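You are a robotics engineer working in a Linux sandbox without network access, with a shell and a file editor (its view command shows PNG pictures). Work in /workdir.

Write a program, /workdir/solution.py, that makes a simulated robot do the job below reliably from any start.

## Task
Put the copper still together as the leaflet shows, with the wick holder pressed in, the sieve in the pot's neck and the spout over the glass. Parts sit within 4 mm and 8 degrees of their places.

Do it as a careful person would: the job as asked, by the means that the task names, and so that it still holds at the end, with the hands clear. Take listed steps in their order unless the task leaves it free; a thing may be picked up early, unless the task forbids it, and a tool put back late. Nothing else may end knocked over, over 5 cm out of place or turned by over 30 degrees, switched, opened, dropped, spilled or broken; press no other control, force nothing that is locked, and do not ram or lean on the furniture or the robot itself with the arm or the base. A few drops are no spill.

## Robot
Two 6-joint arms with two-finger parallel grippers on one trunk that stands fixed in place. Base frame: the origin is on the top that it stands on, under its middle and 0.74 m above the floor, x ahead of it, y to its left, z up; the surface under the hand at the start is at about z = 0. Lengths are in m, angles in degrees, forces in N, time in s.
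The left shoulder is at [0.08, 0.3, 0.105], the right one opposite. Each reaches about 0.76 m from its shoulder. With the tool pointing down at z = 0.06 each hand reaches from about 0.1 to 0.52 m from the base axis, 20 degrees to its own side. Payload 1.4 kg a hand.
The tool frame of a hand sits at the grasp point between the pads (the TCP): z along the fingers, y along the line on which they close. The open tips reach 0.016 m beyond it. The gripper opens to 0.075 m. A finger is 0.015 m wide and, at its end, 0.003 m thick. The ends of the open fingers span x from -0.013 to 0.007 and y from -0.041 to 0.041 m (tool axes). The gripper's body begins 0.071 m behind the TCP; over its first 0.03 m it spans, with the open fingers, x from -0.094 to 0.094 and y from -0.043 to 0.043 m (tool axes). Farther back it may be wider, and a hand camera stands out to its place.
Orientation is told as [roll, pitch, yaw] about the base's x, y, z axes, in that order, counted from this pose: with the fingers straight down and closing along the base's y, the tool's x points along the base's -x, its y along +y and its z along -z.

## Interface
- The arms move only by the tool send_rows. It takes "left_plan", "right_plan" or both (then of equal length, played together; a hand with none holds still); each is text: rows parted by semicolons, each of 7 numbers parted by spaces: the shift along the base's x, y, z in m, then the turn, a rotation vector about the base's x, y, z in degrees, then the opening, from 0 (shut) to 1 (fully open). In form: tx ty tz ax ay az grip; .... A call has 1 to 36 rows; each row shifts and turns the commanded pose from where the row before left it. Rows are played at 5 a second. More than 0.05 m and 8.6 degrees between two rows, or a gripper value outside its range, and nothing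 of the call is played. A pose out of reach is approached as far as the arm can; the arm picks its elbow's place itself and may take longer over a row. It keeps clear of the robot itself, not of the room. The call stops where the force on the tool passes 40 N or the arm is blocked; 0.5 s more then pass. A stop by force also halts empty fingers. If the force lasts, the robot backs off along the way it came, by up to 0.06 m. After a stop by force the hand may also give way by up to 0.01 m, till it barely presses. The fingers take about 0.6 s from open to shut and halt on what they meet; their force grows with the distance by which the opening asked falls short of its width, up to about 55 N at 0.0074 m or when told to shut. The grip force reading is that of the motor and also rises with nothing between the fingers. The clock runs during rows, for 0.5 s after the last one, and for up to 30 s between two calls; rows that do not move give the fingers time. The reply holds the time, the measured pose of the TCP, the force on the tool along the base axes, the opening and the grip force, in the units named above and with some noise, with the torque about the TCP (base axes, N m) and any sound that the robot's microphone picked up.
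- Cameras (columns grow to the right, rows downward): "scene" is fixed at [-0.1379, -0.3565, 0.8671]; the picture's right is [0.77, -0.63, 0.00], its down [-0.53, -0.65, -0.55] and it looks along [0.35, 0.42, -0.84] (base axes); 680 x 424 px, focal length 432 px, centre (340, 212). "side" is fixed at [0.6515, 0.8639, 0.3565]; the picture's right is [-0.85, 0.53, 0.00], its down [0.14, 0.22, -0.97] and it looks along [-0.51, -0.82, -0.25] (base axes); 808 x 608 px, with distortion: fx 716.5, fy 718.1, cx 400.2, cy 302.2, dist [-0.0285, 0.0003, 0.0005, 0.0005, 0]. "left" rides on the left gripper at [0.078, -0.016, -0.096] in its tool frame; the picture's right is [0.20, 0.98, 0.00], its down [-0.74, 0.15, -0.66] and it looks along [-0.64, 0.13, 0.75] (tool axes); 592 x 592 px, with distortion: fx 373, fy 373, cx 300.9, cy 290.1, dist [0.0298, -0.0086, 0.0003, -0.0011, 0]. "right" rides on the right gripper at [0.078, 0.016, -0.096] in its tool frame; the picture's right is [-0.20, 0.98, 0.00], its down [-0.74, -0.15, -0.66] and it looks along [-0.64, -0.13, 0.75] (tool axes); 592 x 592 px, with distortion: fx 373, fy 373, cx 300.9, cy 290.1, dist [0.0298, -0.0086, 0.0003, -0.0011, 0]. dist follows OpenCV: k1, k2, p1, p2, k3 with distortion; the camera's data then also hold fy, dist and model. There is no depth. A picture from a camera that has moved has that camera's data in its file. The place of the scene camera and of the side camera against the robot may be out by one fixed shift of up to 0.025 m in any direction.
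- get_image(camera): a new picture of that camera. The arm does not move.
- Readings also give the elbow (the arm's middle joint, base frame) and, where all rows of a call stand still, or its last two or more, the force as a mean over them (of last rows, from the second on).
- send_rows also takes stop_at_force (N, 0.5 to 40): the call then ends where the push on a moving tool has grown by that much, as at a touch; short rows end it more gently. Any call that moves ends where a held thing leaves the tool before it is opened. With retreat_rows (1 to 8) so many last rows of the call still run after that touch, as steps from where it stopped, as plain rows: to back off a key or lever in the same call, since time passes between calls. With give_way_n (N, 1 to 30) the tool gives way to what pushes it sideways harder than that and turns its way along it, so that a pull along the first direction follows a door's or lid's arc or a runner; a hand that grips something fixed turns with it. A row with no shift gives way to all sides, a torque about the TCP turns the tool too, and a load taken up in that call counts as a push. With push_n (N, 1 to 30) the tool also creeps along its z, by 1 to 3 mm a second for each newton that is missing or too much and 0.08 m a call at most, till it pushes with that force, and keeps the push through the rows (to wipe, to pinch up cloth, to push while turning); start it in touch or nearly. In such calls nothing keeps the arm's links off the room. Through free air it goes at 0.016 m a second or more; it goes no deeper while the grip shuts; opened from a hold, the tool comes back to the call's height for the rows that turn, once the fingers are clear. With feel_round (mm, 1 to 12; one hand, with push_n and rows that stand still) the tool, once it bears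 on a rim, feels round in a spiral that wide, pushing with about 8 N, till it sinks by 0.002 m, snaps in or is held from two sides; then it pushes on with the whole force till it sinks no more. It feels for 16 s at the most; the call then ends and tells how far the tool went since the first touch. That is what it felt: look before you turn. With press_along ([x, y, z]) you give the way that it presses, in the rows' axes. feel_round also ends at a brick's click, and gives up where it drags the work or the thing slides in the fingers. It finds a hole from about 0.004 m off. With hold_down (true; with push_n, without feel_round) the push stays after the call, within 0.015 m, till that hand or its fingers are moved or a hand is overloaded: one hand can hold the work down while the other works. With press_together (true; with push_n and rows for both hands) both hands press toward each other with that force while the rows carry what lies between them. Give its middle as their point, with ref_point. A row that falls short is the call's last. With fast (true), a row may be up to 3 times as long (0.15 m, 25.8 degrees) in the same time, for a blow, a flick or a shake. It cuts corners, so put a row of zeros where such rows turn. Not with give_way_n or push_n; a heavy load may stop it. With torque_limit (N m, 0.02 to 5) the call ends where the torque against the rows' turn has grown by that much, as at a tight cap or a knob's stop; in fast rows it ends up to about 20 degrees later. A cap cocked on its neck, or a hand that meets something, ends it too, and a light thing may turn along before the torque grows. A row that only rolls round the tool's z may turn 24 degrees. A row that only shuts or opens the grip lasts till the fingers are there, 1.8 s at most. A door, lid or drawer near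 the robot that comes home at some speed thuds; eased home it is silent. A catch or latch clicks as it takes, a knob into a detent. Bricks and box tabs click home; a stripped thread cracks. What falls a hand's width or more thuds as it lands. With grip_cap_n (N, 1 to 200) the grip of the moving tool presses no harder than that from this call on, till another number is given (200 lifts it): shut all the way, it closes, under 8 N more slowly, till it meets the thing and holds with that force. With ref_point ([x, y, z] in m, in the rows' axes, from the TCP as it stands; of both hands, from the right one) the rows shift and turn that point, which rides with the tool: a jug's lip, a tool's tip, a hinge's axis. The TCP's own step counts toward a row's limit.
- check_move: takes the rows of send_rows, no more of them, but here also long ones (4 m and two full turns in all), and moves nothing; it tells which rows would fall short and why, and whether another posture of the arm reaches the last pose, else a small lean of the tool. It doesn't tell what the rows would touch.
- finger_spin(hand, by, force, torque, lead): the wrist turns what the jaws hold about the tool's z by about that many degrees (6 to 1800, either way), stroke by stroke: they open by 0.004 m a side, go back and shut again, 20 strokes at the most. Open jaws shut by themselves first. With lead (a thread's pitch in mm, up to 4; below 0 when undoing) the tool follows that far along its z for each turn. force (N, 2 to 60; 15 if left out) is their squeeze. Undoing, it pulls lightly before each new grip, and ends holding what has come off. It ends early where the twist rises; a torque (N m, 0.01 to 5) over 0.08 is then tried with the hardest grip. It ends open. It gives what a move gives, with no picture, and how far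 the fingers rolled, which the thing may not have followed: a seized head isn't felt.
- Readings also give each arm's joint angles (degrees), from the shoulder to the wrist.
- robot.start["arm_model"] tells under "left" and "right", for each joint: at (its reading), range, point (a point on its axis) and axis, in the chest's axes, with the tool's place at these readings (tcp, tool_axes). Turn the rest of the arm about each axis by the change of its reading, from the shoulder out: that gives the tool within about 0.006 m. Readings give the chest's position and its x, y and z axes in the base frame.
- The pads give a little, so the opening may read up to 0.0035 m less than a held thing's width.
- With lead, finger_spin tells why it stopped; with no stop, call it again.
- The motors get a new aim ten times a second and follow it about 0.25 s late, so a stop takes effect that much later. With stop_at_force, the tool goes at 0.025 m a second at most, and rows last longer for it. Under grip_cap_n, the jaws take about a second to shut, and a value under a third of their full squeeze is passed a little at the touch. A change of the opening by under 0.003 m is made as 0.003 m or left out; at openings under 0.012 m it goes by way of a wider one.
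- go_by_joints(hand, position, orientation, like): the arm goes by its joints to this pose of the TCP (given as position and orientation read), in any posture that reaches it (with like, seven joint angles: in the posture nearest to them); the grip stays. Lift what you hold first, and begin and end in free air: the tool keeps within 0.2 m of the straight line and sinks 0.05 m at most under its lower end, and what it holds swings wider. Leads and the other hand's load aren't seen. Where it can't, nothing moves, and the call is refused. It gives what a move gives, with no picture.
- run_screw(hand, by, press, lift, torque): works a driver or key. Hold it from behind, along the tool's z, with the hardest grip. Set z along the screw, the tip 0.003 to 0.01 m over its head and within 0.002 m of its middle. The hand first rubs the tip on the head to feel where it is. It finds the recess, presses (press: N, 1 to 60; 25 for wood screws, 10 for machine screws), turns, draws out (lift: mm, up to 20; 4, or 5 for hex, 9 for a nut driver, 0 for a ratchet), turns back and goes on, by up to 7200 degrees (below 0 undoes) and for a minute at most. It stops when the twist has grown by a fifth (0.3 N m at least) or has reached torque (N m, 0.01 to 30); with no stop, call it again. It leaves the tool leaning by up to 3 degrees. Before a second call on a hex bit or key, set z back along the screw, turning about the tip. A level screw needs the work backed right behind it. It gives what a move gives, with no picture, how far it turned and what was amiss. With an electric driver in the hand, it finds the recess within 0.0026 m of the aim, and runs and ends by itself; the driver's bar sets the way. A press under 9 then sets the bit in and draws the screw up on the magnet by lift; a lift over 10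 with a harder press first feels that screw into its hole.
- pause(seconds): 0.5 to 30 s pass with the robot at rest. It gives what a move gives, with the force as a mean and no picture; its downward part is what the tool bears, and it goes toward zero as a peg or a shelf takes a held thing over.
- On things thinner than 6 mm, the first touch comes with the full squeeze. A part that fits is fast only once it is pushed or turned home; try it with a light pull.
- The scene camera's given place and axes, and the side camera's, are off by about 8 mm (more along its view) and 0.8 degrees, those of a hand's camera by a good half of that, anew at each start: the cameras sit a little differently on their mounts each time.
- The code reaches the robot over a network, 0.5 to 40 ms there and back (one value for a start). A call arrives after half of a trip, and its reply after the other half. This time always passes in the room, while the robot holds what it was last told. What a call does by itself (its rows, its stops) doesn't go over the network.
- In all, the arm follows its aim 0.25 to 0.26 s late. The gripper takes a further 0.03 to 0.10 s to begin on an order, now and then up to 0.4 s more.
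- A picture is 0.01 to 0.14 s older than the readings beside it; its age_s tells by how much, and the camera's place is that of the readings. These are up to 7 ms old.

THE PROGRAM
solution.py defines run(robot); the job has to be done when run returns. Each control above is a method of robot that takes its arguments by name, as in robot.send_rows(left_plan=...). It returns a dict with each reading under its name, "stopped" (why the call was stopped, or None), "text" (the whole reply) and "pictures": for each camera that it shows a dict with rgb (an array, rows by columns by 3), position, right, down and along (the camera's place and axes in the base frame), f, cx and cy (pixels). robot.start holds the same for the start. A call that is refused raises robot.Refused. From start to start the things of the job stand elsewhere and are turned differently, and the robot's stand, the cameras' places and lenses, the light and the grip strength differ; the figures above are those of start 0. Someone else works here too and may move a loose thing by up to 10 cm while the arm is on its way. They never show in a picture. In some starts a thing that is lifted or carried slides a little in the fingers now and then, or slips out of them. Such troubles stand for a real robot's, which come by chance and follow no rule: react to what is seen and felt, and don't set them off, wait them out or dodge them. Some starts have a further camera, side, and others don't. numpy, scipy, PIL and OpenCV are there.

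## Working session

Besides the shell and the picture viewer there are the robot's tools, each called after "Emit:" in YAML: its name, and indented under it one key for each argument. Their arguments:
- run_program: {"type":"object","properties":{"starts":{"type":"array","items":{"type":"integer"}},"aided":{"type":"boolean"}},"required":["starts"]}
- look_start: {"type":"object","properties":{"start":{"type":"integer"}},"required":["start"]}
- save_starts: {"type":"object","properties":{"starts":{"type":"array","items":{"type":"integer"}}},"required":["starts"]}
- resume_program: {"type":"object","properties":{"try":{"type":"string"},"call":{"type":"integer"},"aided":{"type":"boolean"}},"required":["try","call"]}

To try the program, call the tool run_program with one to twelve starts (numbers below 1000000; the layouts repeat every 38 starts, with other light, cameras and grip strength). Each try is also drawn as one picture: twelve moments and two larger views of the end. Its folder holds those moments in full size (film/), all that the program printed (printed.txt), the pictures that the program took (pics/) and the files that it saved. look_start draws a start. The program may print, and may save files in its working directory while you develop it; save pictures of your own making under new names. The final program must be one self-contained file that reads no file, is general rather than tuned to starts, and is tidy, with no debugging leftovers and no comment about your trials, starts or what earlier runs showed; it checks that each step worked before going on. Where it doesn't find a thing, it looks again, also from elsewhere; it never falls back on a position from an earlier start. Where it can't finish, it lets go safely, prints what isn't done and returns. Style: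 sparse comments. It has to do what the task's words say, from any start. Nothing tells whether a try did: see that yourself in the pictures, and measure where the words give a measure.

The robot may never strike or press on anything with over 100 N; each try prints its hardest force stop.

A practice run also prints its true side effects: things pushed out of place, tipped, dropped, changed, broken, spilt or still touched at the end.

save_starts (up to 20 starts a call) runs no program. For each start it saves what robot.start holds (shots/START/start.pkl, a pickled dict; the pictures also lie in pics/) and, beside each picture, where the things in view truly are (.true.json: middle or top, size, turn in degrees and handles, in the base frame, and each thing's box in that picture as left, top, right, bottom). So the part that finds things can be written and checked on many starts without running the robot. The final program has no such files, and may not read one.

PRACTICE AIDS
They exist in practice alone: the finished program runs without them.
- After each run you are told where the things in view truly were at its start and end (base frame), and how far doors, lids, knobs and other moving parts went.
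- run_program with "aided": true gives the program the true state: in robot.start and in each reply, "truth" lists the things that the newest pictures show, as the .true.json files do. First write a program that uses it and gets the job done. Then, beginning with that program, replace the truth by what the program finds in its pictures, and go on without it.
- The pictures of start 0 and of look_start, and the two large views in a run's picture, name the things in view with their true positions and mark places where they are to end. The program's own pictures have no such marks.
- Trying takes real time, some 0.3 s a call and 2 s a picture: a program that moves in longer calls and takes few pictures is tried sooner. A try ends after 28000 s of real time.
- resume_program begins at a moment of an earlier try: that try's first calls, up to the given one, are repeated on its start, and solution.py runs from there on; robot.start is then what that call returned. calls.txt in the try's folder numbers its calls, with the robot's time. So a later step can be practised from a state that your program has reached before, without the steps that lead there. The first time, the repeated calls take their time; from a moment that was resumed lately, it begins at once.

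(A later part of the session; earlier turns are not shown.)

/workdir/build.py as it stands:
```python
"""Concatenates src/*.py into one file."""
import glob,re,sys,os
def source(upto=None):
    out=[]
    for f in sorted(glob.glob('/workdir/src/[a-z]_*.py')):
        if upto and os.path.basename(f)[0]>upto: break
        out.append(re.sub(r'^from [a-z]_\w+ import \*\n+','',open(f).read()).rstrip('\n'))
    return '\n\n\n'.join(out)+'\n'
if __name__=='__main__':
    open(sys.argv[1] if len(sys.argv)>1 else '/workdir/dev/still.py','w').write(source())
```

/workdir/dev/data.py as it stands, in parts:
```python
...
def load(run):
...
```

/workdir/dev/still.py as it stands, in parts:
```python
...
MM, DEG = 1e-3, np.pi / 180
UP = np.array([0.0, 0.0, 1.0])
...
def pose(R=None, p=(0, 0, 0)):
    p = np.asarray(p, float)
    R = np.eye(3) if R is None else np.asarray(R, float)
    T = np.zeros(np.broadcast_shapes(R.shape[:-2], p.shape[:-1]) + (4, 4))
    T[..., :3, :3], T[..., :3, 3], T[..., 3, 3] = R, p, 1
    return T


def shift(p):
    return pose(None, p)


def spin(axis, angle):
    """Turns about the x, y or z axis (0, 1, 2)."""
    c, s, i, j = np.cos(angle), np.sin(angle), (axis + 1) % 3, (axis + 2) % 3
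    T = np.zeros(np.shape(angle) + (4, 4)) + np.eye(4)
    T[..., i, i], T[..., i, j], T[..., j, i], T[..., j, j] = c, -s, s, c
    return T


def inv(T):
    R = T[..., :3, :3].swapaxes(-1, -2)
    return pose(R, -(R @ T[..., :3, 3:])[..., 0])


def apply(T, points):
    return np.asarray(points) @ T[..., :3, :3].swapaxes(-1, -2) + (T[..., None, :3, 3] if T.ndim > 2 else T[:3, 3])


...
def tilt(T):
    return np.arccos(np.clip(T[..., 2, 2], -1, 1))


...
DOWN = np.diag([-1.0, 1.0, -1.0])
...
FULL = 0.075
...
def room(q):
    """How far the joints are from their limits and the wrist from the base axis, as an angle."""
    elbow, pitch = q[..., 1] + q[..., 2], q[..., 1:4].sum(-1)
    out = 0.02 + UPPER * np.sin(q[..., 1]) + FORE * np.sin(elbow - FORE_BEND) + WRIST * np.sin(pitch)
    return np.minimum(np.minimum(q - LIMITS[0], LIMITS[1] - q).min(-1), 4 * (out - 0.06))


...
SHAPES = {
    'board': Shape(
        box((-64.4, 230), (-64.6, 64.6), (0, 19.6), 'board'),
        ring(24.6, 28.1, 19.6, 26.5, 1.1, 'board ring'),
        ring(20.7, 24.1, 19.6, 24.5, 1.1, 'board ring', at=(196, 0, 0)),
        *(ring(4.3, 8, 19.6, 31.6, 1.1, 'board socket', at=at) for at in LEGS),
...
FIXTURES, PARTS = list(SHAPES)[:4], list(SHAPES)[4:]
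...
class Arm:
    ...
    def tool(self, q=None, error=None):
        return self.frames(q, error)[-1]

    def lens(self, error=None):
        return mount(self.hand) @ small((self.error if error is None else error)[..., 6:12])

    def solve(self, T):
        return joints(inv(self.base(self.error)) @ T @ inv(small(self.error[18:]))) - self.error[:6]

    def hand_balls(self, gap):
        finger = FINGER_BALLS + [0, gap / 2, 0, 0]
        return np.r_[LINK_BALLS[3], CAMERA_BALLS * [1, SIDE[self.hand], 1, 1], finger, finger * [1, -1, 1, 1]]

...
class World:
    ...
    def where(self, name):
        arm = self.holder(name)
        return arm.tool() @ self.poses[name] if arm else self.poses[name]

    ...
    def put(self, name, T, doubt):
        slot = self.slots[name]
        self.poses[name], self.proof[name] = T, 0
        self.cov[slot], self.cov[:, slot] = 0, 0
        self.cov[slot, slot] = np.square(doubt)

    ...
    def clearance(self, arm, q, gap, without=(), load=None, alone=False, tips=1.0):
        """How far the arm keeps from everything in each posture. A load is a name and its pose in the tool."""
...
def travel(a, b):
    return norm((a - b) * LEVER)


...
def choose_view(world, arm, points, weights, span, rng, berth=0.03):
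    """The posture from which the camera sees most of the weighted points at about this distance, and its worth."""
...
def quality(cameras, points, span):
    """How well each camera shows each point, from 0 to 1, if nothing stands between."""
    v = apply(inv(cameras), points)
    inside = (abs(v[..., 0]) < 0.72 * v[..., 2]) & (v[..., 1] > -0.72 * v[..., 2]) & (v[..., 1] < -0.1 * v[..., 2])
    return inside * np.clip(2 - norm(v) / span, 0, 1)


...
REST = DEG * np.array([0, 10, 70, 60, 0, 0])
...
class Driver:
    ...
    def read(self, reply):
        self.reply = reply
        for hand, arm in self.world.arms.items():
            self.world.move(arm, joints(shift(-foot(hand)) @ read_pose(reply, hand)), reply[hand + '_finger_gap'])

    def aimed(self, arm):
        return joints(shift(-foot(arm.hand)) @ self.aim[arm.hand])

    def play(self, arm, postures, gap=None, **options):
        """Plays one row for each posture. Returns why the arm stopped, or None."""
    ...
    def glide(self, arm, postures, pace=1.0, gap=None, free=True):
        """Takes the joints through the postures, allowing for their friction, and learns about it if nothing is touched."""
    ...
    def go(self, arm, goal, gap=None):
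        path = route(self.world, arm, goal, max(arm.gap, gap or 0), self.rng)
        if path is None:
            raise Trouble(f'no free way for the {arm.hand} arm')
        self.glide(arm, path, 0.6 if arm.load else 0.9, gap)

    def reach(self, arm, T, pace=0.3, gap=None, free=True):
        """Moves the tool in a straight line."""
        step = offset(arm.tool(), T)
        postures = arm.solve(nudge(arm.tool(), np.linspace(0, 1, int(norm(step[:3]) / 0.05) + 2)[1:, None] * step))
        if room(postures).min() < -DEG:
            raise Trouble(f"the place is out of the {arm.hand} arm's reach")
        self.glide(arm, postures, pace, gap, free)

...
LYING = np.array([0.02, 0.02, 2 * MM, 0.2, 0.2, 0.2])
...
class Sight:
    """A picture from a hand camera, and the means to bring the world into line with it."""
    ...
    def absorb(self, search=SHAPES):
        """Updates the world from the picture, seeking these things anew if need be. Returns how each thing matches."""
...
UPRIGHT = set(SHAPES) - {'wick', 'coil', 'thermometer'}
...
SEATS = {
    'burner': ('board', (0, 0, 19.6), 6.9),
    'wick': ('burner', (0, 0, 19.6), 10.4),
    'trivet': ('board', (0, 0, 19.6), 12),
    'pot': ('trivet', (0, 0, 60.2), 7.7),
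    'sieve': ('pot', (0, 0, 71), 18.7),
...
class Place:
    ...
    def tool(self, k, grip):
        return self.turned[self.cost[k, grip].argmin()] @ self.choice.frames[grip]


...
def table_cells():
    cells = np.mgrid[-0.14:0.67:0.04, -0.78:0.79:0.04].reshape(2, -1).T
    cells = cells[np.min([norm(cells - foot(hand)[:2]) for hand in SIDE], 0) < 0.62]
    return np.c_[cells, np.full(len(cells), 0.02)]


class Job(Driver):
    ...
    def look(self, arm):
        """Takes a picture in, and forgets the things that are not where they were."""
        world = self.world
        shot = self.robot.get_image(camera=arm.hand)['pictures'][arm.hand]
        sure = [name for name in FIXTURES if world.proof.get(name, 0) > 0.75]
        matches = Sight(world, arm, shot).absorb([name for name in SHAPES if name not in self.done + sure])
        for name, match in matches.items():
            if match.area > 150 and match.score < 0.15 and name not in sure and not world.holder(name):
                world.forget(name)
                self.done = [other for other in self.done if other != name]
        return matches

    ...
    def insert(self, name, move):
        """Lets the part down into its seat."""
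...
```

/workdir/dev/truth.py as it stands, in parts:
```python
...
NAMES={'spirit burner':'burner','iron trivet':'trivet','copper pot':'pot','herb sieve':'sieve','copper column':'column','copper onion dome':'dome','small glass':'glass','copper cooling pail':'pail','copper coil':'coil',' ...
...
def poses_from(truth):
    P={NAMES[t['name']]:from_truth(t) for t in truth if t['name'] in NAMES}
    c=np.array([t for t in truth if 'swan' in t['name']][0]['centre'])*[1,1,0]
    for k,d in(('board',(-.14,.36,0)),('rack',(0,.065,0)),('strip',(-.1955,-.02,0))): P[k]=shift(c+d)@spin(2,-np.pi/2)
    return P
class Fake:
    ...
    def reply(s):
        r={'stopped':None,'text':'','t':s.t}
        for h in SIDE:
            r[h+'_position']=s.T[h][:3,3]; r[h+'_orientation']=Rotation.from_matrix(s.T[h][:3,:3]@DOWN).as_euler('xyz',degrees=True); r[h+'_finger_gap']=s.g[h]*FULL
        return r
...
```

View /workdir/start0/pics/000_scene.png

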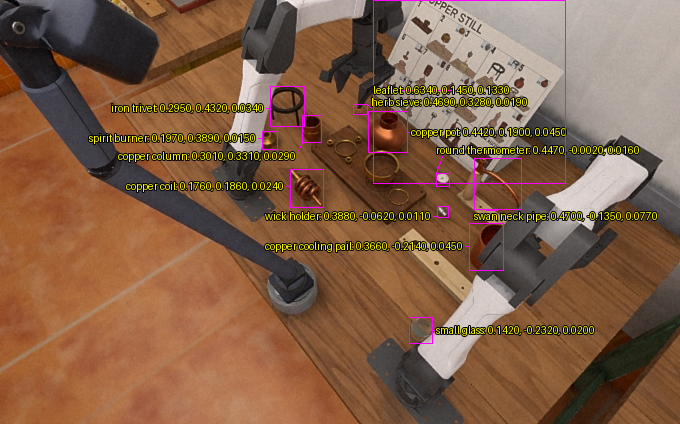

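```bash
cd /workdir; ls dev start0/pics runs; cat dev/truth.py; cat dev/label.py; cat dev/collect.py
```

```text
dev:
__pycache__
ba.py
collect.py
data.py
errfit.py
ex.py
exp1.py
geom.py
kin.py
label.py
layouts.pkl
mont.py
params.json
pmodel.py
q1.py
q2.py
sfm.py
still.py
t2.py
t3.py
tplan.py
train.py
truth.py

runs:
002_start1
004_start0
005_start0
006_start0
007_start12
008_start0
008_start12
009_start12
010_start39
010_start41
011_start38
011_start40
011_start42
011_start43
011_start44
011_start45
011_start46
011_start47
011_start48
011_start49
011_start50
011_start51
012_start52
012_start53
012_start54
012_start55
012_start56
012_start57
012_start58
012_start59
012_start60
012_start61
012_start62
012_start63
013_start64
013_start65
013_start66
013_start67
013_start68
013_start69
013_start70
013_start71
013_start72
013_start73
013_start74
013_start75
014_start38
014_start39
014_start41
014_start43
015_start38

start0/pics:
000_left.json
000_left.png
000_right.json
000_right.png
000_scene.json
000_scene.png
000_side.json
000_side.png
"""Development only: a world made from the truth."""
from still import *
NAMES={'spirit burner':'burner','iron trivet':'trivet','copper pot':'pot','herb sieve':'sieve','copper column':'column','copper onion dome':'dome','small glass':'glass','copper cooling pail':'pail','copper coil':'coil','swan neck pipe':'pipe','round thermometer':'thermometer','wick holder':'wick','leaflet':'leaflet'}
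def from_truth(t,lie=0,roll=0):
    n=NAMES[t['name']]; R=spin(2,t['yaw']*DEG)
    if t['tilt']>3: R=spin(2,(t['yaw']+lie)*DEG)@spin(1,t['tilt']*DEG)@spin(2,roll*DEG)
    mid=np.array([{'pail':.013,'pipe':.065}.get(n,0),0,t['size'][2]/2])
    return pose(R[:3,:3],np.array(t['centre'])-R[:3,:3]@mid)
def poses_from(truth):
    P={NAMES[t['name']]:from_truth(t) for t in truth if t['name'] in NAMES}
    c=np.array([t for t in truth if 'swan' in t['name']][0]['centre'])*[1,1,0]
    for k,d in(('board',(-.14,.36,0)),('rack',(0,.065,0)),('strip',(-.1955,-.02,0))): P[k]=shift(c+d)@spin(2,-np.pi/2)
    return P
class Fake:
    """A robot that does exactly what it is told."""
    class Refused(Exception): pass
    def __init__(s):
        s.T={h:pose(DOWN,[.398,.295*SIDE[h],.118]) for h in SIDE}; s.g=dict.fromkeys(SIDE,1.); s.t=0; s.calls=0; s.start=s.reply()
    def reply(s):
        r={'stopped':None,'text':'','t':s.t}
        for h in SIDE:
            r[h+'_position']=s.T[h][:3,3]; r[h+'_orientation']=Rotation.from_matrix(s.T[h][:3,:3]@DOWN).as_euler('xyz',degrees=True); r[h+'_finger_gap']=s.g[h]*FULL
        return r
    def send_rows(s,**kw):
        s.calls+=1
        for h in SIDE:
            for row in kw.get(h+'_plan','').split(';'):
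                if not row: continue
                v=np.array(row.split(),float); assert norm(v[:3])<=.05 and norm(v[3:6])<=8.6,v
                s.T[h]=nudge(s.T[h],v[:6]*[1,1,1,DEG,DEG,DEG]); s.g[h]=v[6]; s.t+=.2
        return s.reply()
import os,sys; os.environ.setdefault('OPENBLAS_NUM_THREADS','1')
from truth import *
import still,pickle,glob,time,train
cv2.setNumThreads(1)
np.set_printoptions(precision=2,suppress=True,linewidth=200)
def shots(d):
    L=pickle.load(open(d+'/log.pkl','rb'))
    files=[f for f in sorted(glob.glob(d+'/pics/*.png'),key=lambda f:int(f.split('/')[-1].split('_')[0])) if not f.split('/')[-1].startswith('000_')]
    assert len(files)==len(L)
    for l,f in zip(L,files): l['pic']['rgb']=cv2.imread(f)[:,:,::-1].copy(); l['file']=f
    return L
def setq(w,l):
    for h,a in w.arms.items(): w.move(a,l['q'][h],l['gap'][h])
def support(s,bodies,sig=1.2):
    out={}
    for o in s.outlines(bodies):
        T=s.frame(o.body); p,n=s.place(apply(T,o.points),o.along@T[:3,:3].T); m,c=s.to_edges(p,n,sig); out[o.body]=(float((c*np.exp(-.5*(m/.8)**2)).sum()),len(c))
    return out
def render(s,ignore=()):
    w=s.world; y,x=np.mgrid[:ROWS,:592]; rays=s.rays(np.c_[x.ravel(),y.ravel()]); t,k=w.cast(s.eye,rays); k=k.astype('u1')
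    k[(k>1)&(s.eye[2]+np.where(k>1,t,0)*rays[:,2]<-.0005)]=0
    sub=(slice(1,None,4),)*2; r4=rays.reshape(ROWS,592,3)[sub].reshape(-1,3); t4=cv2.dilate(np.where(k>1,t,0).reshape(ROWS,592).astype('f'),np.ones((5,5),'u1'))[sub].ravel()
    hid=w.behind_robot(s.arm,s.eye,r4,t4).reshape(ROWS//4,148).repeat(4,0).repeat(4,1).ravel()
    k[hid&(k>1)]=255; k[(k==1)&(t>.17)&(norm(s.eye+np.minimum(t,1)[:,None]*rays-s.tool[:3,3])>.13)]=255
    for c,r in ignore:
        c=np.array(c)-s.eye; k[(c@c-(rays@c)**2<r*r)&(rays@c>0)&(t>norm(c)-r)]=255
    k=k.reshape(ROWS,592); hand=(k==1).astype('u1'); k[(cv2.morphologyEx(hand,cv2.MORPH_GRADIENT,np.ones((7,7),'u1'))>0)&(y>345)]=255
    return k
COL=np.random.default_rng(1).integers(40,255,(256,3)).astype('u1'); COL[0]=0; COL[255]=255
def tint(rgb,l):
    im=rgb[:,:,::-1].copy(); e=(l!=np.roll(l,1,0))|(l!=np.roll(l,1,1)); m=l>1; im[m]=im[m]*.75+COL[l][m]*.25; im[e]=(0,255,0); return im[::-1,::-1]
def label(d):
    L=shots(d); w=World(); S=[]; tr={}
    for l in L[::-1]:
        for t in l['truth']:
            if t['name'] in NAMES: tr[NAMES[t['name']]]=t
    first=dict(tr); lying=[n for n,t in tr.items() if 3<t['tilt']<177]; now={}
    def follow(l,cur):
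        for t in l['truth']:
            n=NAMES.get(t['name'])
            if n and n not in lying and (norm(np.subtract(t['centre'],cur[n]['centre']))>.0015): cur[n]=t; put(n,t)
    def put(n,t): w.put(n,from_truth(t),[.0004,.0004,1e-4,.001,.001,.01] if n!='pipe' else [.0004,.0004,.0005,.01,.01,.01])
    for n,T in poses_from(first.values()).items():
        if n in FIXTURES[:3]: w.put(n,T,[.0015,.0015,1e-4,.001,.001,.004])
        elif n not in lying: put(n,first[n])
    w.loosen('leaflet',[.002,.002,.002,.01,.01,.01])
    for l in L: setq(w,l); S.append(Sight(w,w.arms[l['hand']],l['pic']))
    def sweep(order,after=None):
        for i in order:
            l,s=L[i],S[i]; setq(w,l); follow(l,tr); s.aim(); l['m']=s.absorb([]); l['err']=s.arm.error
            if after: after(i)
    every=list(range(len(L))); sweep(every)
    for h in SIDE: w.loosen(h,ARM_DOUBT*np.repeat([.15,1],[18,6]))
    sweep(every[::-1]); bad=[]; info={}
    for n in lying:
        t=first[n]; c=np.array(t['centre']); views=[]
        if max(norm(np.subtract(u['centre'],c)) for l in L for u in l['truth'] if u['name']==t['name'])>.003: bad.append(n); continue
        for l,s in zip(L,S):
            setq(w,l); s.arm.error=l['err']; s.aim()
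            if s.inside(s.project(c[None]))[0] and unhidden(w,s.arm,s.eye,c[None])[0]: views.append((norm(c-s.eye),l,s))
        views=sorted(views,key=lambda v:v[0])[:4]; keep=w.state(); res=[]
        def trial(T,rounds):
            tot=0; w.poses[n]=T; doubt=np.zeros(len(w.cov)); doubt[w.slots[n]]=[.001,.001,.0007,.04,.04,.04]
            for _,l,s in views:
                setq(w,l); s.arm.error=l['err']; s.aim()
                if rounds: s.fit([n],rounds,np.diag(doubt**2))
                a,b=support(s,[n],1.2 if rounds else 2).get(n,(0,0)); tot+=a-.15*b
            return tot,w.poses[n]
        still.LABEL_TRUST=.3
        res=[trial(from_truth(t,lie,roll),[]) for lie in(0,90,180,270) for roll in(range(0,360,20) if n=='coil' else [0])]
        res=sorted([trial(T,[(6,2.5),(4,1.3)]) for _,T in sorted(res,key=lambda r:-r[0])[:5 if n=='coil' else 4]],key=lambda r:-r[0])
        T=res[0][1]; info[n]=(round(res[0][0]),round(res[1][0]),round((np.arctan2(T[1,2],T[0,2])/DEG-t['yaw'])%360),round(tilt(T)/DEG),(1e3*(apply(T,SHAPES[n].centre*[0,0,1])-c)).round(1))
        w.restore(keep); w.put(n,T,[.001,.001,.0007,.05,.05,.05])
        if not views: bad.append(n); del w.poses[n]
    still.LABEL_TRUST=.3
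    sweep(every); out=[]; qa=[]
    def emit(i):
        l,s=L[i],S[i]; sup=support(s,[n for n in w.poses if s.in_view(n)]); a,b=np.sum([v for k,v in sup.items()]+[(0,1)],0)
        ign=[(u['centre'],max(u['size'])*.7) for u in l['truth'] if NAMES.get(u['name']) in bad]
        qa.append(a/b if b>60 else .5); out.append(train.pack(s.rgb[:,:,::-1],render(s,ign),qa=qa[-1],sup=sup,file=l['file']))
        l['camera'],l['poses']=s.camera,dict(w.poses)
    sweep(every[::-1],emit)
    B=w.poses['board']; rel=lambda n:np.r_[(inv(B)@w.poses[n])[:2,3]*1e3].round(1)
    print(d[-7:],'qa %.2f %.2f'%(np.median(qa),min(qa)),info,bad,[k for k in PARTS if k not in first],rel('strip'),rel('rack'),flush=True)
    for l in L: l['pic'].pop('rgb')
    k=d.split('start')[-1]; pickle.dump(out,open(f'/workdir/data/s{k}.pkl','wb')); pickle.dump(L,open(f'/workdir/data/fit{k}.pkl','wb')); still.LABEL_TRUST=1
    return out
def show(D,path='/workdir/tmp/a.jpg',cols=4,size=(444,336)):
    import mont; mont.mont([tint(*train.unpack(d)) for d in D],cols,path,size,['%.2f'%d.get('qa',0) for d in D])
if __name__=='__main__':
    for k in sys.argv[1:]: label(glob.glob(f'/workdir/runs/01[0-3]_start{k}')[0])
from truth import *
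import pickle,time
def survey_cells():
    g=np.mgrid[-.14:.67:.04,-.78:.79:.04].reshape(2,-1).T
    g=g[np.minimum(norm(g-foot('left')[:2]),norm(g-foot('right')[:2]))<.6]
    return np.c_[g,np.full(len(g),.02)]
def collect(robot,seed,pic,truth,n_survey=14):
    w=World(); d=Driver(robot,w); d.rng=rng=np.random.default_rng(seed)
    for a in w.arms.values(): d.glide(a,[DEG*np.array([0,15,70,70,0,0]),REST])
    cells=survey_cells(); need=np.ones(len(cells))
    for k in range(n_survey):
        opts=[(*choose_view(w,a,cells,need,.36,rng,.02),a) for a in w.arms.values()]
        v,q,a=max(opts,key=lambda o:o[0])
        try: d.go(a,q,FULL if rng.random()<.7 else rng.uniform(0,FULL))
        except Trouble as e: print(e); continue
        truth=pic(d,a,'survey') or truth; C=a.tool()@a.lens()
        need*=1-.9*quality(C,cells,.36)*unhidden(w,a,C[:3,3],cells)
    w.floor=.035; names=PARTS*2+['board','board','board','wick','thermometer','coil']
    w.poses=poses_from(truth)
    order=sorted(range(len(names)),key=lambda i:(i//12,(-1)**(i//12)*(w.centre(names[i])[1] if names[i] in w.poses else 0)))
    for i in order:
        n=names[i]
        w.poses=poses_from(truth)
        if n not in w.poses: continue
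        c=w.centre(n); p=c[None]+rng.normal(0,.04 if n in FIXTURES else .005,(1,3))*[1,1,0]; p[0,2]=max(p[0,2],.03)
        a=w.arms['left' if c[1]+rng.normal(0,.1)>0 else 'right']; o=w.other(a)
        for tries in range(4):
            keep=w.poses.pop(n); now=a.q; a.q=a.q+rng.normal(0,.7,6)+[0,0,0,(1.5 if i<12 else 0),0,0]
            v,q=choose_view(w,a,p,np.ones(1),rng.uniform(.12,.2)+.03*tries,rng,.03); w.poses[n]=keep; a.q=now
            if q is None or w.clearance(a,q[None],FULL)[0]<.025: 
                if tries==1:
                    try: d.go(o,REST+[.3*SIDE[o.hand],-.2,0,0,0,0])
                    except Trouble as e: print(e)
                continue
            try: d.go(a,q,rng.choice([FULL,rng.uniform(0,FULL),rng.uniform(0,.05)]))
            except Trouble as e: print(e); continue
            truth=pic(d,a,n) or truth; break
    return need
if __name__=='__main__':
    L=pickle.load(open('layouts.pkl','rb'))
    for s in (0,2,35):
        r=Fake(); t=time.time(); log=[]
        need=collect(r,s,lambda d,a,tag:log.append((tag,a.hand[0],(a.tool()@a.lens())[:3,3].round(2))),list(L[s].values()))
        print(s,len(log),r.calls,r.t,time.time()-t,(need>.5).mean())
        if s==0: print(*log,sep='\n')
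        cells=survey_cells(); im=np.full((21,40),' ')
        for c,v in zip(cells,need): im[20-int(round((c[0]+.14)/.04)),39-int(round((c[1]+.78)/.04))]='.' if v<.3 else '+' if v<.7 else '#'
        print('\n'.join(''.join(r) for r in im))
```

```bash
cd /workdir; cat > dev/wrap.py <<'EOF'
"""Development only: runs the job with a log, snapshots and errors against the truth."""
import os; os.environ.setdefault('OPENBLAS_NUM_THREADS','1')
from truth import *
import still,pickle,time,traceback,functools,resource,glob,builtins
cv2.setNumThreads(1)
np.set_printoptions(precision=1,suppress=True,linewidth=250)
LOG=[None]
def log(*a):
    LOG[0]=LOG[0] or open('log.txt','a')
    builtins.print(*a,file=LOG[0],flush=True)
def say(*a): log('!!',*a)
still.print=say
class Spy:
    def __init__(s,robot): s.r=robot; s.start=robot.start; s.Refused=robot.Refused; s.n=0; s.pics=0; s.truth=robot.start.get('truth'); s.t=0
    def __getattr__(s,k):
        f=getattr(s.r,k)
        def call(**kw):
            s.n+=1; r=f(**kw)
            if k=='get_image': s.pics+=1; s.truth=r.get('truth'); s.shot=r['pictures'][kw['camera']]
            else:
                s.t=r.get('t',s.t)
                if r.get('stopped'): log('   STOP',r['stopped'])
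                extra=[l for l in r['text'].split('\n') if 'sound' in l or 'heard' in l]
                if extra: log('   SOUND',extra)
            return r
        return call
def mid(n): return np.array([{'pail':.013,'pipe':.065}.get(n,0),0,(SHAPES[n].high[2])/2])
def errors(w,truth,names):
    out=[]
    for t in truth or []:
        n=NAMES.get(t['name'])
        if n in names and n in w.poses and n!='leaflet':
            T=w.where(n); out.append('%s%s/%.1f(%.1f)'%(n[:4],(1e3*(apply(T,mid(n))-t['centre'])).round(1),tilt(T)/DEG,t['tilt']))
    return ' '.join(out)
class Logged(Job):
    focus=None
    def __getstate__(s): return {k:v for k,v in s.__dict__.items() if k not in('robot','reply')}
    def look(s,arm,*a,**k):
        w=s.world; before=pickle.dumps(w); t=time.process_time(); known=set(w.poses)
        m=super().look(arm,*a,**k); r=s.robot
        os.makedirs('looks',exist_ok=True)
        pickle.dump(dict(before=before,after=pickle.dumps(w),hand=arm.hand,done=list(s.done),truth=r.truth,call=r.n,shot={k:v for k,v in r.shot.items() if k!='rgb'}),open('looks/%03d.pkl'%r.pics,'wb'))
        names=[s.focus,SEATS[s.focus][0]] if s.focus else list(set(w.poses)-known)
        log('  pic',r.pics,'c%d'%r.n,arm.hand[0],'%.1fs'%(time.process_time()-t),' '.join('%s:%.2f/%d'%(n[:4],m[n].score,m[n].area) for n in m if n in names or (m[n].score<.5 and m[n].area>100)),'|',errors(w,r.truth,names))
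        return m
    def advance(s,name,*a):
        s.focus=name; os.makedirs('snaps',exist_ok=True); pickle.dump(s,open('snaps/%04d_%s.pkl'%(s.robot.n,name),'wb'))
        log('ADVANCE',name,'call',s.robot.n,'t %.0f'%s.robot.t,'cpu %.0f'%time.process_time()); return super().advance(name,*a)
def traced(name):
    f=getattr(Job,name)
    def g(s,*a,**k):
        log(' ',name,*[x if isinstance(x,str) else x.hand if isinstance(x,Arm) else '' for x in a]); return f(s,*a,**k)
    setattr(Logged,name,g)
for n in('pick','lay','insert','release','inspect','press','rescue'):
    if hasattr(Job,n): traced(n)
_plan=still.plan
def plan(world,name,*a):
    t=time.process_time(); r=_plan(world,name,*a); m=r[0]
    log('  plan',name,m.arm.hand,'w %.0f d %.0f'%(m.width*1e3,m.depth*1e3),'lay' if m.lay_by else 'seat','cost %.1f legs %d'%r[1:],'lean',None if m.take is None else round(180-tilt(m.take)/DEG),round(180-tilt(m.leave)/DEG),'%.1fs'%(time.process_time()-t)); return r
still.plan=plan
def finish(job):
    w=job.world; pickle.dump(job,open('end.pkl','wb'))
    print('t %.0f calls %d pics %d cpu %.0f MB %d'%(job.robot.t,job.robot.n,job.robot.pics,time.process_time(),resource.getrusage(0).ru_maxrss/1e3),'todo',[n for n in PARTS if n not in job.done])
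def run(robot,snap=None):
    spy=Spy(robot)
    if snap:
        job=pickle.load(open(snap,'rb')); job.robot=spy; job.reply=robot.start
    else: job=Logged(spy)
    try: job.work()
    except Exception: log(traceback.format_exc()); print(traceback.format_exc()[-400:])
    finish(job)
EOF
cat > dev/exp2.py <<'EOF'
from wrap import *
def run(robot):
    j=Logged(Spy(robot)); w=j.world
    for arm in w.arms.values(): j.glide(arm,[DEG*np.array([0,15,70,70,0,0]),REST])
    tr={}
    a=w.arms['right']
    cells=table_cells(); need=np.ones(len(cells))*(cells[:,1]<0.1)
    for t in robot.start['truth']: tr[t['name']]=t
    for n,T in poses_from(tr.values()).items(): w.put(n,T,[.001,.001,1e-4,.001,.001,.01] if n in UPRIGHT else LYING)
    for k in range(7):
        v,q=choose_view(w,a,cells,need+1e-6,.3,j.rng); j.go(a,q,FULL)
        Sight(w,a,robot.get_image(camera='right')['pictures']['right']).absorb([])
        C=a.tool()@a.lens(); need*=1-.7*quality(C,cells,.3)
    print(a.error[:6]/DEG,a.error[6:18]*1e3)
    j.go(a,REST+[-.5,0,0,0,0,0])
    out=[]
    for lean,side,gap in [(0,0,.03),(30,0,.03),(-30,0,.03),(-42,0,.03),(-50,0,.03),(-60,0,.03),(-72,0,.03),(-72,0,.075),(45,0,.03),(55,0,.03),(65,0,.03),(78,0,.03),(0,45,.01),(0,65,.01),(0,-65,.01),(0,78,.01),(0,0,.03)]:
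        best=None
        for x,y in((.3,-.45),(.36,-.45),(.42,-.45),(.24,-.45),(.46,-.42),(.5,-.42),(.55,-.4),(.3,-.52)):
            for yaw in range(0,360,15):
                T=spin(2,yaw*DEG)@spin(1,lean*DEG)@spin(0,side*DEG)@pose(DOWN); b=a.hand_balls(gap)
                low=(apply(T,b[:,:3])[:,2]-b[:,3]).min(); T=shift([x,y,.02-low])@T
                q=a.solve(np.array([T,shift(-.04*UP)@T])); r=room(q).min()
                if r>.05 and w.clearance(a,q[:1],gap)[0]>.018:
                    r=min(r,.3)-.1*travel(q[0],a.q)
                    if best is None or r>best[0]: best=(r,q[0],T)
        if best is None: print(lean,side,'no'); continue
        try: j.go(a,best[1],gap)
        except Trouble as e: print(e); continue
        rows=a.solve(shift(-np.arange(1,26)[:,None]*.002*UP)@a.tool())+j.aimed(a)-a.q
        st=j.play(a,rows,stop_at_force=10); T=a.tool(); d=-T[2,:3]
        b=a.hand_balls(a.gap); h=b[:,:3]@d+b[:,3]
        print(lean,side,gap,'dir',d.round(3).tolist(),'support %.1f'%(1e3*T[2,3]),'model %.1f'%(1e3*h.max()),(1e3*b[h.argmax()]).round(0).tolist(),str(st)[:20],j.reply['right_contact_force'])
        j.reach(a,shift(.04*UP)@a.tool(),.3)
EOF
cat > solution.py <<'EOF'
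import sys; sys.path.insert(0,'/workdir/dev')
from exp2 import run
EOF
python3 build.py; cd dev; python3 -c "import exp2"; tail -2 ../tmp/train2.log
```

```text
3000 0.34 0.8913
3500 0.40 0.8535
```

Emit:
run_program:
  starts: [38]
  aided: true

```text
start 38: the program ran to its end; ended at 217 s after 71 calls; force stops 0; side effects: none; picture: runs/016_start38/film.png
truly, at the start (base frame, m): spirit burner middle [0.197, 0.389, 0.015], turned 69.0 degrees; iron trivet middle [0.295, 0.432, 0.034], turned -178.0 degrees; copper pot middle [0.442, 0.19, 0.045], turned -54.0 degrees; herb sieve middle [0.469, 0.328, 0.019], turned -72.0 degrees; copper column middle [0.301, 0.331, 0.029], turned -139.0 degrees; copper onion dome middle [0.185, 0.478, 0.037], turned -72.0 degrees; small glass middle [0.142, -0.232, 0.02], turned -20.0 degrees; copper cooling pail middle [0.366, -0.214, 0.045], turned -148.0 degrees; copper coil middle [0.176, 0.186, 0.024], turned 177.0 degrees; swan neck pipe middle [0.47, -0.135, 0.077], turned -90.0 degrees; round thermometer middle [0.447, -0.002, 0.016], turned -55.0 degrees; wick holder middle [0.388, -0.062, 0.011], turned -98.0 degrees; leaflet middle [0.634, 0.145, 0.133], turned -91.0 degrees
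truly, at the end (base frame, m): spirit burner middle [0.197, 0.389, 0.015], turned 69.0 degrees; iron trivet middle [0.295, 0.432, 0.034], turned -178.0 degrees; copper pot middle [0.442, 0.19, 0.045], turned -54.0 degrees; herb sieve middle [0.469, 0.328, 0.019], turned -72.0 degrees; copper column middle [0.301, 0.331, 0.029], turned -139.0 degrees; copper onion dome middle [0.185, 0.478, 0.037], turned -72.0 degrees; small glass middle [0.142, -0.232, 0.02], turned -20.0 degrees; copper cooling pail middle [0.366, -0.214, 0.045], turned -148.0 degrees; copper coil middle [0.176, 0.186, 0.024], turned 177.0 degrees; swan neck pipe middle [0.47, -0.135, 0.077], turned -90.0 degrees; round thermometer middle [0.447, -0.002, 0.016], turned -55.0 degrees; wick holder middle [0.388, -0.062, 0.011], turned -98.0 degrees; leaflet middle [0.634, 0.145, 0.133], turned -91.0 degrees; oak stave middle [0.285, -0.793, 0.048], turned -180.0 degrees; oak stave middle [0.375, -0.793, 0.048], turned -180.0 degrees; oak stave middle [0.285, -0.858, 0.048], turned -180.0 degrees
[ 0.  -1.2  0.9  0.7 -1.6  0.6] [ -1.3   1.8  -0.6   4.8  -8.2   0.8   4.8  -0.2   1.8  11.5 -15.1   0.3]
0 0 0.03 dir [-0.026, -0.004, 1.0] support 27.6 model 16.4 [-3.0, -17.0, 14.0, 2.0] stopped in row 15 (r [-0.7, 0.0, -0.5]
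30 0 0.03 dir [-0.519, -0.014, 0.855] support 17.9 model 16.1 [-3.0, -17.0, 14.0, 2.0] stopped in row 19 (r [-1.3, -0.1, -0.3]
-30 0 0.03 dir [0.513, 0.004, 0.859] support 26.1 model 16.4 [4.0, 17.0, 14.0, 2.0] stopped in row 11 (r [0.4, -0.1, 1.1]
-42 0 0.03 dir [0.691, 0.016, 0.723] support 26.2 model 15.5 [4.0, 17.0, 14.0, 2.0] stopped in row 19 (r [-1.0, 0.1, 0.9]
-50 0 0.03 dir [0.771, 0.03, 0.637] support 25.0 model 20.7 [86.0, 18.0, -107.0, 22.0] stopped in row 23 (r [-0.3, 0.6, 1.1]
-60 0 0.03 dir [0.864, 0.032, 0.503] support 26.0 model 43.1 [86.0, 18.0, -107.0, 22.0] None [0.0, 0.0, 0.7]
-72 0 0.03 dir [0.953, 0.004, 0.304] support 72.6 model 71.4 [86.0, 18.0, -107.0, 22.0] stopped in row 19 (r [-0.6, -0.1, 1.0]
-72 0 0.075 dir [0.956, 0.014, 0.292] support 74.2 model 73.3 [86.0, 18.0, -107.0, 22.0] stopped in row 17 (r [0.0, -0.3, 1.0]
45 0 0.03 dir [-0.733, 0.003, 0.681] support 40.7 model 24.2 [-84.0, 30.0, -83.0, 19.0] stopped in row 8 (ri [0.2, -0.8, 0.6]
55 0 0.03 dir [-0.833, -0.048, 0.551] support 59.9 model 44.7 [-84.0, -30.0, -83.0, 19.0] stopped in row 11 (r [-0.2, 0.2, -0.8]
65 0 0.03 dir [-0.914, -0.039, 0.403] support 75.3 model 63.5 [-84.0, -30.0, -83.0, 19.0] stopped in row 13 (r [-0.6, 0.1, 0.4]
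78 0 0.03 dir [-0.975, 0.057, 0.217] support 85.1 model 84.6 [-84.0, 30.0, -83.0, 19.0] stopped in row 12 (r [-1.4, -0.8, -0.5]
0 45 0.01 dir [0.004, -0.715, 0.699] support 21.2 model 17.4 [4.0, -7.0, 14.0, 2.0] stopped in row 14 (r [-0.4, -1.4, 1.1]
0 65 0.01 dir [0.025, -0.929, 0.369] support 20.3 model 16.1 [-6.0, -30.0, -83.0, 19.0] stopped in row 21 (r [0.4, 1.2, -0.2]
0 -65 0.01 dir [0.017, 0.939, 0.343] support 20.6 model 18.6 [-6.0, 30.0, -83.0, 19.0] stopped in row 15 (r [-0.4, -0.1, -0.4]
0 78 0.01 dir [0.016, -0.989, 0.149] support 38.0 model 36.2 [-6.0, -30.0, -83.0, 19.0] stopped in row 16 (r [0.2, 0.7, -0.9]
0 0 0.03 dir [0.002, 0.005, 1.0] support 22.1 model 16.4 [4.0, 17.0, 14.0, 2.0] stopped in row 16 (r [-0.3, 0.5, 0.5]
```

```bash
cd /workdir; grep -n "stop" runs/016_start38/calls.txt | head -5 | cut -c1-600; python3 - <<'EOF'
s=open('dev/exp2.py').read()
s=s.replace("np.arange(1,26)[:,None]*.002*UP","np.arange(1,19)[:,None]*(.0022 if lean!=-60 else .003)*UP").replace("st=j.play(a,rows,stop_at_force=10)","st=j.play(a,rows)")
s=s.replace("str(st)[:20]","str(st)[:200],'aim %.1f'%(1e3*(a.tool(j.aimed(a))[2,3]))")
open('dev/exp2.py','w').write(s)
EOF
```

```text
(no output)
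```

Emit:
run_program:
  starts: [38]
  aided: true

```text
start 38: the program crashed; ended at 118 s after 44 calls; force stops 0; side effects: none; picture: runs/017_start38/film.png
truly, at the start (base frame, m): spirit burner middle [0.197, 0.389, 0.015], turned 69.0 degrees; iron trivet middle [0.295, 0.432, 0.034], turned -178.0 degrees; copper pot middle [0.442, 0.19, 0.045], turned -54.0 degrees; herb sieve middle [0.469, 0.328, 0.019], turned -72.0 degrees; copper column middle [0.301, 0.331, 0.029], turned -139.0 degrees; copper onion dome middle [0.185, 0.478, 0.037], turned -72.0 degrees; small glass middle [0.142, -0.232, 0.02], turned -20.0 degrees; copper cooling pail middle [0.366, -0.214, 0.045], turned -148.0 degrees; copper coil middle [0.176, 0.186, 0.024], turned 177.0 degrees; swan neck pipe middle [0.47, -0.135, 0.077], turned -90.0 degrees; round thermometer middle [0.447, -0.002, 0.016], turned -55.0 degrees; wick holder middle [0.388, -0.062, 0.011], turned -98.0 degrees; leaflet middle [0.634, 0.145, 0.133], turned -91.0 degrees
truly, at the end (base frame, m): spirit burner middle [0.197, 0.389, 0.015], turned 69.0 degrees; iron trivet middle [0.295, 0.432, 0.034], turned -178.0 degrees; copper pot middle [0.442, 0.19, 0.045], turned -54.0 degrees; herb sieve middle [0.469, 0.328, 0.019], turned -72.0 degrees; copper column middle [0.301, 0.331, 0.029], turned -139.0 degrees; copper onion dome middle [0.185, 0.478, 0.037], turned -72.0 degrees; small glass middle [0.142, -0.232, 0.02], turned -20.0 degrees; copper cooling pail middle [0.366, -0.214, 0.045], turned -148.0 degrees; copper coil middle [0.176, 0.186, 0.024], turned 177.0 degrees; swan neck pipe middle [0.47, -0.135, 0.077], turned -90.0 degrees; round thermometer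 middle [0.447, -0.002, 0.016], turned -55.0 degrees; wick holder middle [0.388, -0.062, 0.011], turned -98.0 degrees; leaflet middle [0.634, 0.145, 0.133], turned -91.0 degrees; oak stave middle [0.375, -0.793, 0.048], turned -180.0 degrees; oak stave middle [0.285, -0.793, 0.048], turned -180.0 degrees; oak stave middle [0.375, -0.858, 0.048], turned -180.0 degrees
[-0.3 -0.   0.8 -0.  -1.2  0.2] [ -1.3   1.8  -0.4   6.3  -8.6  -0.4   0.6   0.9   5.4   4.7 -15.4  -1.2]
0 0 0.03 dir [-0.015, -0.006, 1.0] support 21.7 model 16.4 [-3.0, -17.0, 14.0, 2.0] None aim -8.0 [1.5, -1.4, 18.2]
30 0 0.03 dir [-0.521, 0.007, 0.854] support 14.9 model 15.9 [-3.0, 17.0, 14.0, 2.0] None aim -6.2 [1.3, 2.7, 9.5]
-30 0 0.03 dir [0.523, 0.004, 0.852] support 22.1 model 16.4 [4.0, 17.0, 14.0, 2.0] None aim -7.3 [-2.9, -2.1, 15.8]
-42 0 0.03 dir [0.698, 0.002, 0.716] support 21.9 model 15.2 [4.0, 17.0, 14.0, 2.0] None aim -3.9 [-3.8, -0.5, 10.2]
-50 0 0.03 dir [0.779, 0.032, 0.627] support 21.9 model 22.5 [86.0, 18.0, -107.0, 22.0] None aim 7.5 [-1.4, -0.6, 4.9]
-60 0 0.03 dir [0.87, 0.032, 0.492] support 21.7 model 44.8 [86.0, 18.0, -107.0, 22.0] None aim 15.8 [-0.5, 0.2, 0.9]
-72 0 0.03 dir [0.955, -0.002, 0.298] support 70.3 model 72.2 [86.0, 18.0, -107.0, 22.0] None aim 43.3 [-4.9, 0.5, 11.9]
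-72 0 0.075 dir [0.955, -0.003, 0.296] support 70.6 model 72.4 [86.0, 18.0, -107.0, 22.0] None aim 45.0 [-5.4, -0.8, 12.8]
45 0 0.03 dir [-0.734, 0.038, 0.678] support 36.7 model 25.5 [-84.0, 30.0, -83.0, 19.0] None aim -6.7 [-5.5, -1.4, 20.6]
Traceback (most recent call last):
  File "/workdir/dev/exp2.py", line 34, in run
    j.reach(a,shift(.04*UP)@a.tool(),.3)
    ~~~~~~~^^^^^^^^^^^^^^^^^^^^^^^^^^^^^
  File "/workdir/dev/still.py", line 886, in reach
    self.glide(arm, postures, pace, gap, free)
    ~~~~~~~~~~^^^^^^^^^^^^^^^^^^^^^^^^^^^^^^^^
  File "/workdir/dev/still.py", line 868, in glide
    stopped = self.play(arm, rows, gap)
  File "/workdir/dev/still.py", line 850, in play
    reply = self.robot.send_rows(**{hand + '_plan': ';'.join(rows)}, **options)
  File "/workdir/dev/wrap.py", line 18, in call
    s.n+=1; r=f(**kw)
              ~^^^^^^
Refused: row 1 steps farther than a row can; nothing moved
```

View /workdir/runs/017_start38/film.png

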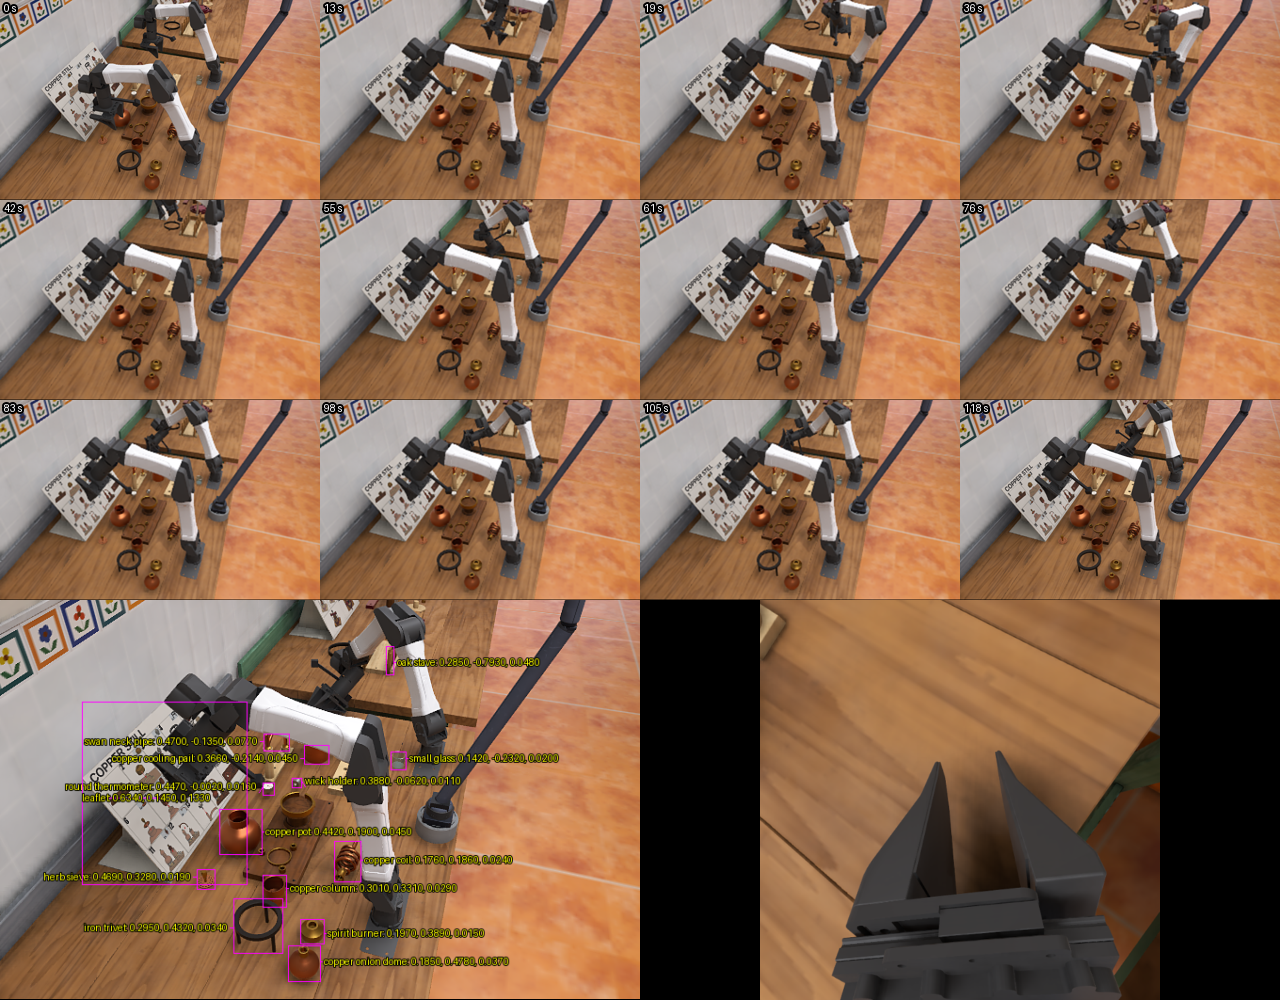

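```bash
cd /workdir; cut -c1-250 runs/017_start38/calls.txt | tail -28; tail -2 tmp/train2.log
```

```text
16 36.5 s get_image
17 42.5 s send_rows
18 45.1 s send_rows
19 49.2 s send_rows
20 50.8 s send_rows
21 55.1 s send_rows
22 59.2 s send_rows
23 60.8 s send_rows
24 64.6 s send_rows
25 68.7 s send_rows
26 70.3 s send_rows
27 71.6 s send_rows
28 75.8 s send_rows
29 77.3 s send_rows
30 78.7 s send_rows
31 82.8 s send_rows
32 84.4 s send_rows
33 85.9 s send_rows
34 90.0 s send_rows
35 91.5 s send_rows
36 93.9 s send_rows
37 98.0 s send_rows
38 99.6 s send_rows
39 101.2 s send_rows
40 105.4 s send_rows
41 106.9 s send_rows
42 113.7 s send_rows
43 117.8 s send_rows
4500 0.51 0.8111
5000 0.57 0.7689
```

```bash
cd /workdir/dev; cat > /tmp/x.py <<'EOF'
import sys; sys.path.insert(0,'/workdir/dev')
from truth import *
import pickle
L=pickle.load(open('layouts.pkl','rb'))
P=[]
for k in range(38):
    t=list(L[k].values())
    try: p=poses_from(t)
    except Exception as e: print(k,'no pipe'); continue
    B=p['board']; c=np.array([apply(inv(B),apply(p[n],SHAPES[n].centre)) for n in PARTS if n in p]); P.append(c)
    w=np.array([apply(p[n],SHAPES[n].centre) for n in PARTS if n in p])
    print(k,B[:2,3].round(3),'leaf',apply(inv(B),p['leaflet'][:3,3])[:2].round(2) if 'leaflet' in p else None,'bx',c[:,0].min().round(2),c[:,0].max().round(2),'by',c[:,1].min().round(2),c[:,1].max().round(2),'Y',w[:,1].min().round(2),w[:,1].max().round(2),len(c))
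EOF
python3 /tmp/x.py
```

```text
0 [0.33  0.225] leaf [0.08 0.3 ] bx -0.25 0.46 by -0.19 0.14 Y -0.23 0.48 12
1 [0.33  0.125] leaf [0.08 0.3 ] bx -0.42 0.49 by -0.25 0.18 Y -0.36 0.55 12
2 [0.18  0.275] leaf [0.07 0.32] bx -0.37 0.49 by -0.28 0.19 Y -0.22 0.65 12
3 [0.33  0.025] leaf [0.07 0.32] bx -0.37 0.54 by -0.16 0.26 Y -0.51 0.4 12
4 [0.28  0.076] leaf [0.09 0.3 ] bx -0.44 0.53 by -0.16 0.22 Y -0.46 0.52 12
5 [0.33  0.025] leaf [0.08 0.32] bx -0.3 0.43 by -0.22 0.23 Y -0.41 0.32 12
6 [0.33  0.025] leaf [0.05 0.31] bx -0.41 0.53 by -0.18 0.21 Y -0.5 0.44 12
7 [0.33  0.225] leaf [0.05 0.3 ] bx -0.34 0.52 by -0.13 0.19 Y -0.3 0.57 12
8 [0.33  0.025] leaf [0.05 0.3 ] bx -0.44 0.58 by -0.22 0.19 Y -0.56 0.46 12
9 [ 0.33  -0.025] leaf [0.17 0.29] bx -0.39 0.49 by -0.27 0.21 Y -0.51 0.36 12
10 [0.33  0.225] leaf [0.08 0.3 ] bx -0.42 0.43 by -0.21 0.27 Y -0.2 0.64 12
11 [ 0.33  -0.075] leaf [0.1  0.31] bx -0.37 0.5 by -0.2 0.17 Y -0.57 0.29 12
12 [0.33  0.025] leaf [0.07 0.32] bx -0.29 0.49 by -0.18 0.17 Y -0.47 0.31 12
13 [0.33  0.325] leaf [0.07 0.32] bx -0.39 0.54 by -0.21 0.26 Y -0.21 0.71 12
14 [0.33  0.025] leaf [0.05 0.32] bx -0.33 0.53 by -0.25 0.21 Y -0.51 0.36 12
15 [ 0.33  -0.025] leaf [0.12 0.31] bx -0.4 0.47 by -0.22 0.24 Y -0.5 0.38 12
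16 [ 0.33  -0.075] leaf None bx -0.39 0.36 by -0.19 0.19 Y -0.43 0.32 12
17 [ 0.33  -0.075] leaf None bx -0.4 0.46 by -0.22 0.19 Y -0.54 0.33 12
18 [0.33  0.125] leaf [0.08 0.32] bx -0.41 0.48 by -0.27 0.18 Y -0.35 0.54 12
19 [0.33  0.225] leaf [0.07 0.32] bx -0.37 0.43 by -0.17 0.25 Y -0.21 0.6 12
20 [0.33  0.175] leaf [0.07 0.3 ] bx -0.27 0.51 by -0.14 0.23 Y -0.34 0.44 12
21 [0.33  0.225] leaf [0.06 0.3 ] bx -0.34 0.53 by -0.25 0.17 Y -0.31 0.56 12
22 [0.33  0.325] leaf [0.07 0.32] bx -0.4 0.39 by -0.23 0.23 Y -0.07 0.73 12
23 [0.33  0.125] leaf [0.08 0.32] bx -0.3 0.48 by -0.15 0.18 Y -0.35 0.43 12
24 [ 0.33  -0.075] leaf None bx -0.35 0.48 by -0.19 0.28 Y -0.55 0.27 12
25 [ 0.33  -0.075] leaf None bx -0.47 0.49 by -0.18 0.14 Y -0.56 0.4 12
26 [0.33  0.075] leaf [0.08 0.32] bx -0.27 0.38 by -0.19 0.2 Y -0.3 0.35 12
27 [0.33  0.125] leaf [0.08 0.32] bx -0.3 0.48 by -0.19 0.16 Y -0.36 0.42 11
28 [0.33  0.025] leaf [0.07 0.32] bx -0.39 0.52 by -0.23 0.25 Y -0.49 0.41 12
29 [ 0.33  -0.075] leaf [0.1 0.3] bx -0.38 0.4 by -0.16 0.15 Y -0.48 0.31 12
30 [0.33  0.125] leaf [0.1  0.32] bx -0.4 0.36 by -0.24 0.23 Y -0.23 0.53 12
31 [0.33  0.025] leaf [0.15 0.29] bx -0.45 0.51 by -0.19 0.19 Y -0.49 0.47 12
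32 [0.33  0.025] leaf [0.07 0.32] bx -0.28 0.57 by -0.17 0.24 Y -0.55 0.31 12
33 [0.33  0.025] leaf [0.07 0.32] bx -0.36 0.54 by -0.23 0.2 Y -0.51 0.38 12
34 [ 0.33  -0.075] leaf [-0.01  0.29] bx -0.39 0.49 by -0.26 0.25 Y -0.56 0.31 12
35 [ 0.33  -0.175] leaf [0.07 0.32] bx -0.32 0.38 by -0.2 0.17 Y -0.56 0.14 12
36 [0.28  0.075] leaf [0.05 0.28] bx -0.38 0.46 by -0.22 0.24 Y -0.39 0.45 12
37 [0.33  0.025] leaf [0.07 0.32] bx -0.29 0.49 by -0.19 0.15 Y -0.46 0.32 12
```

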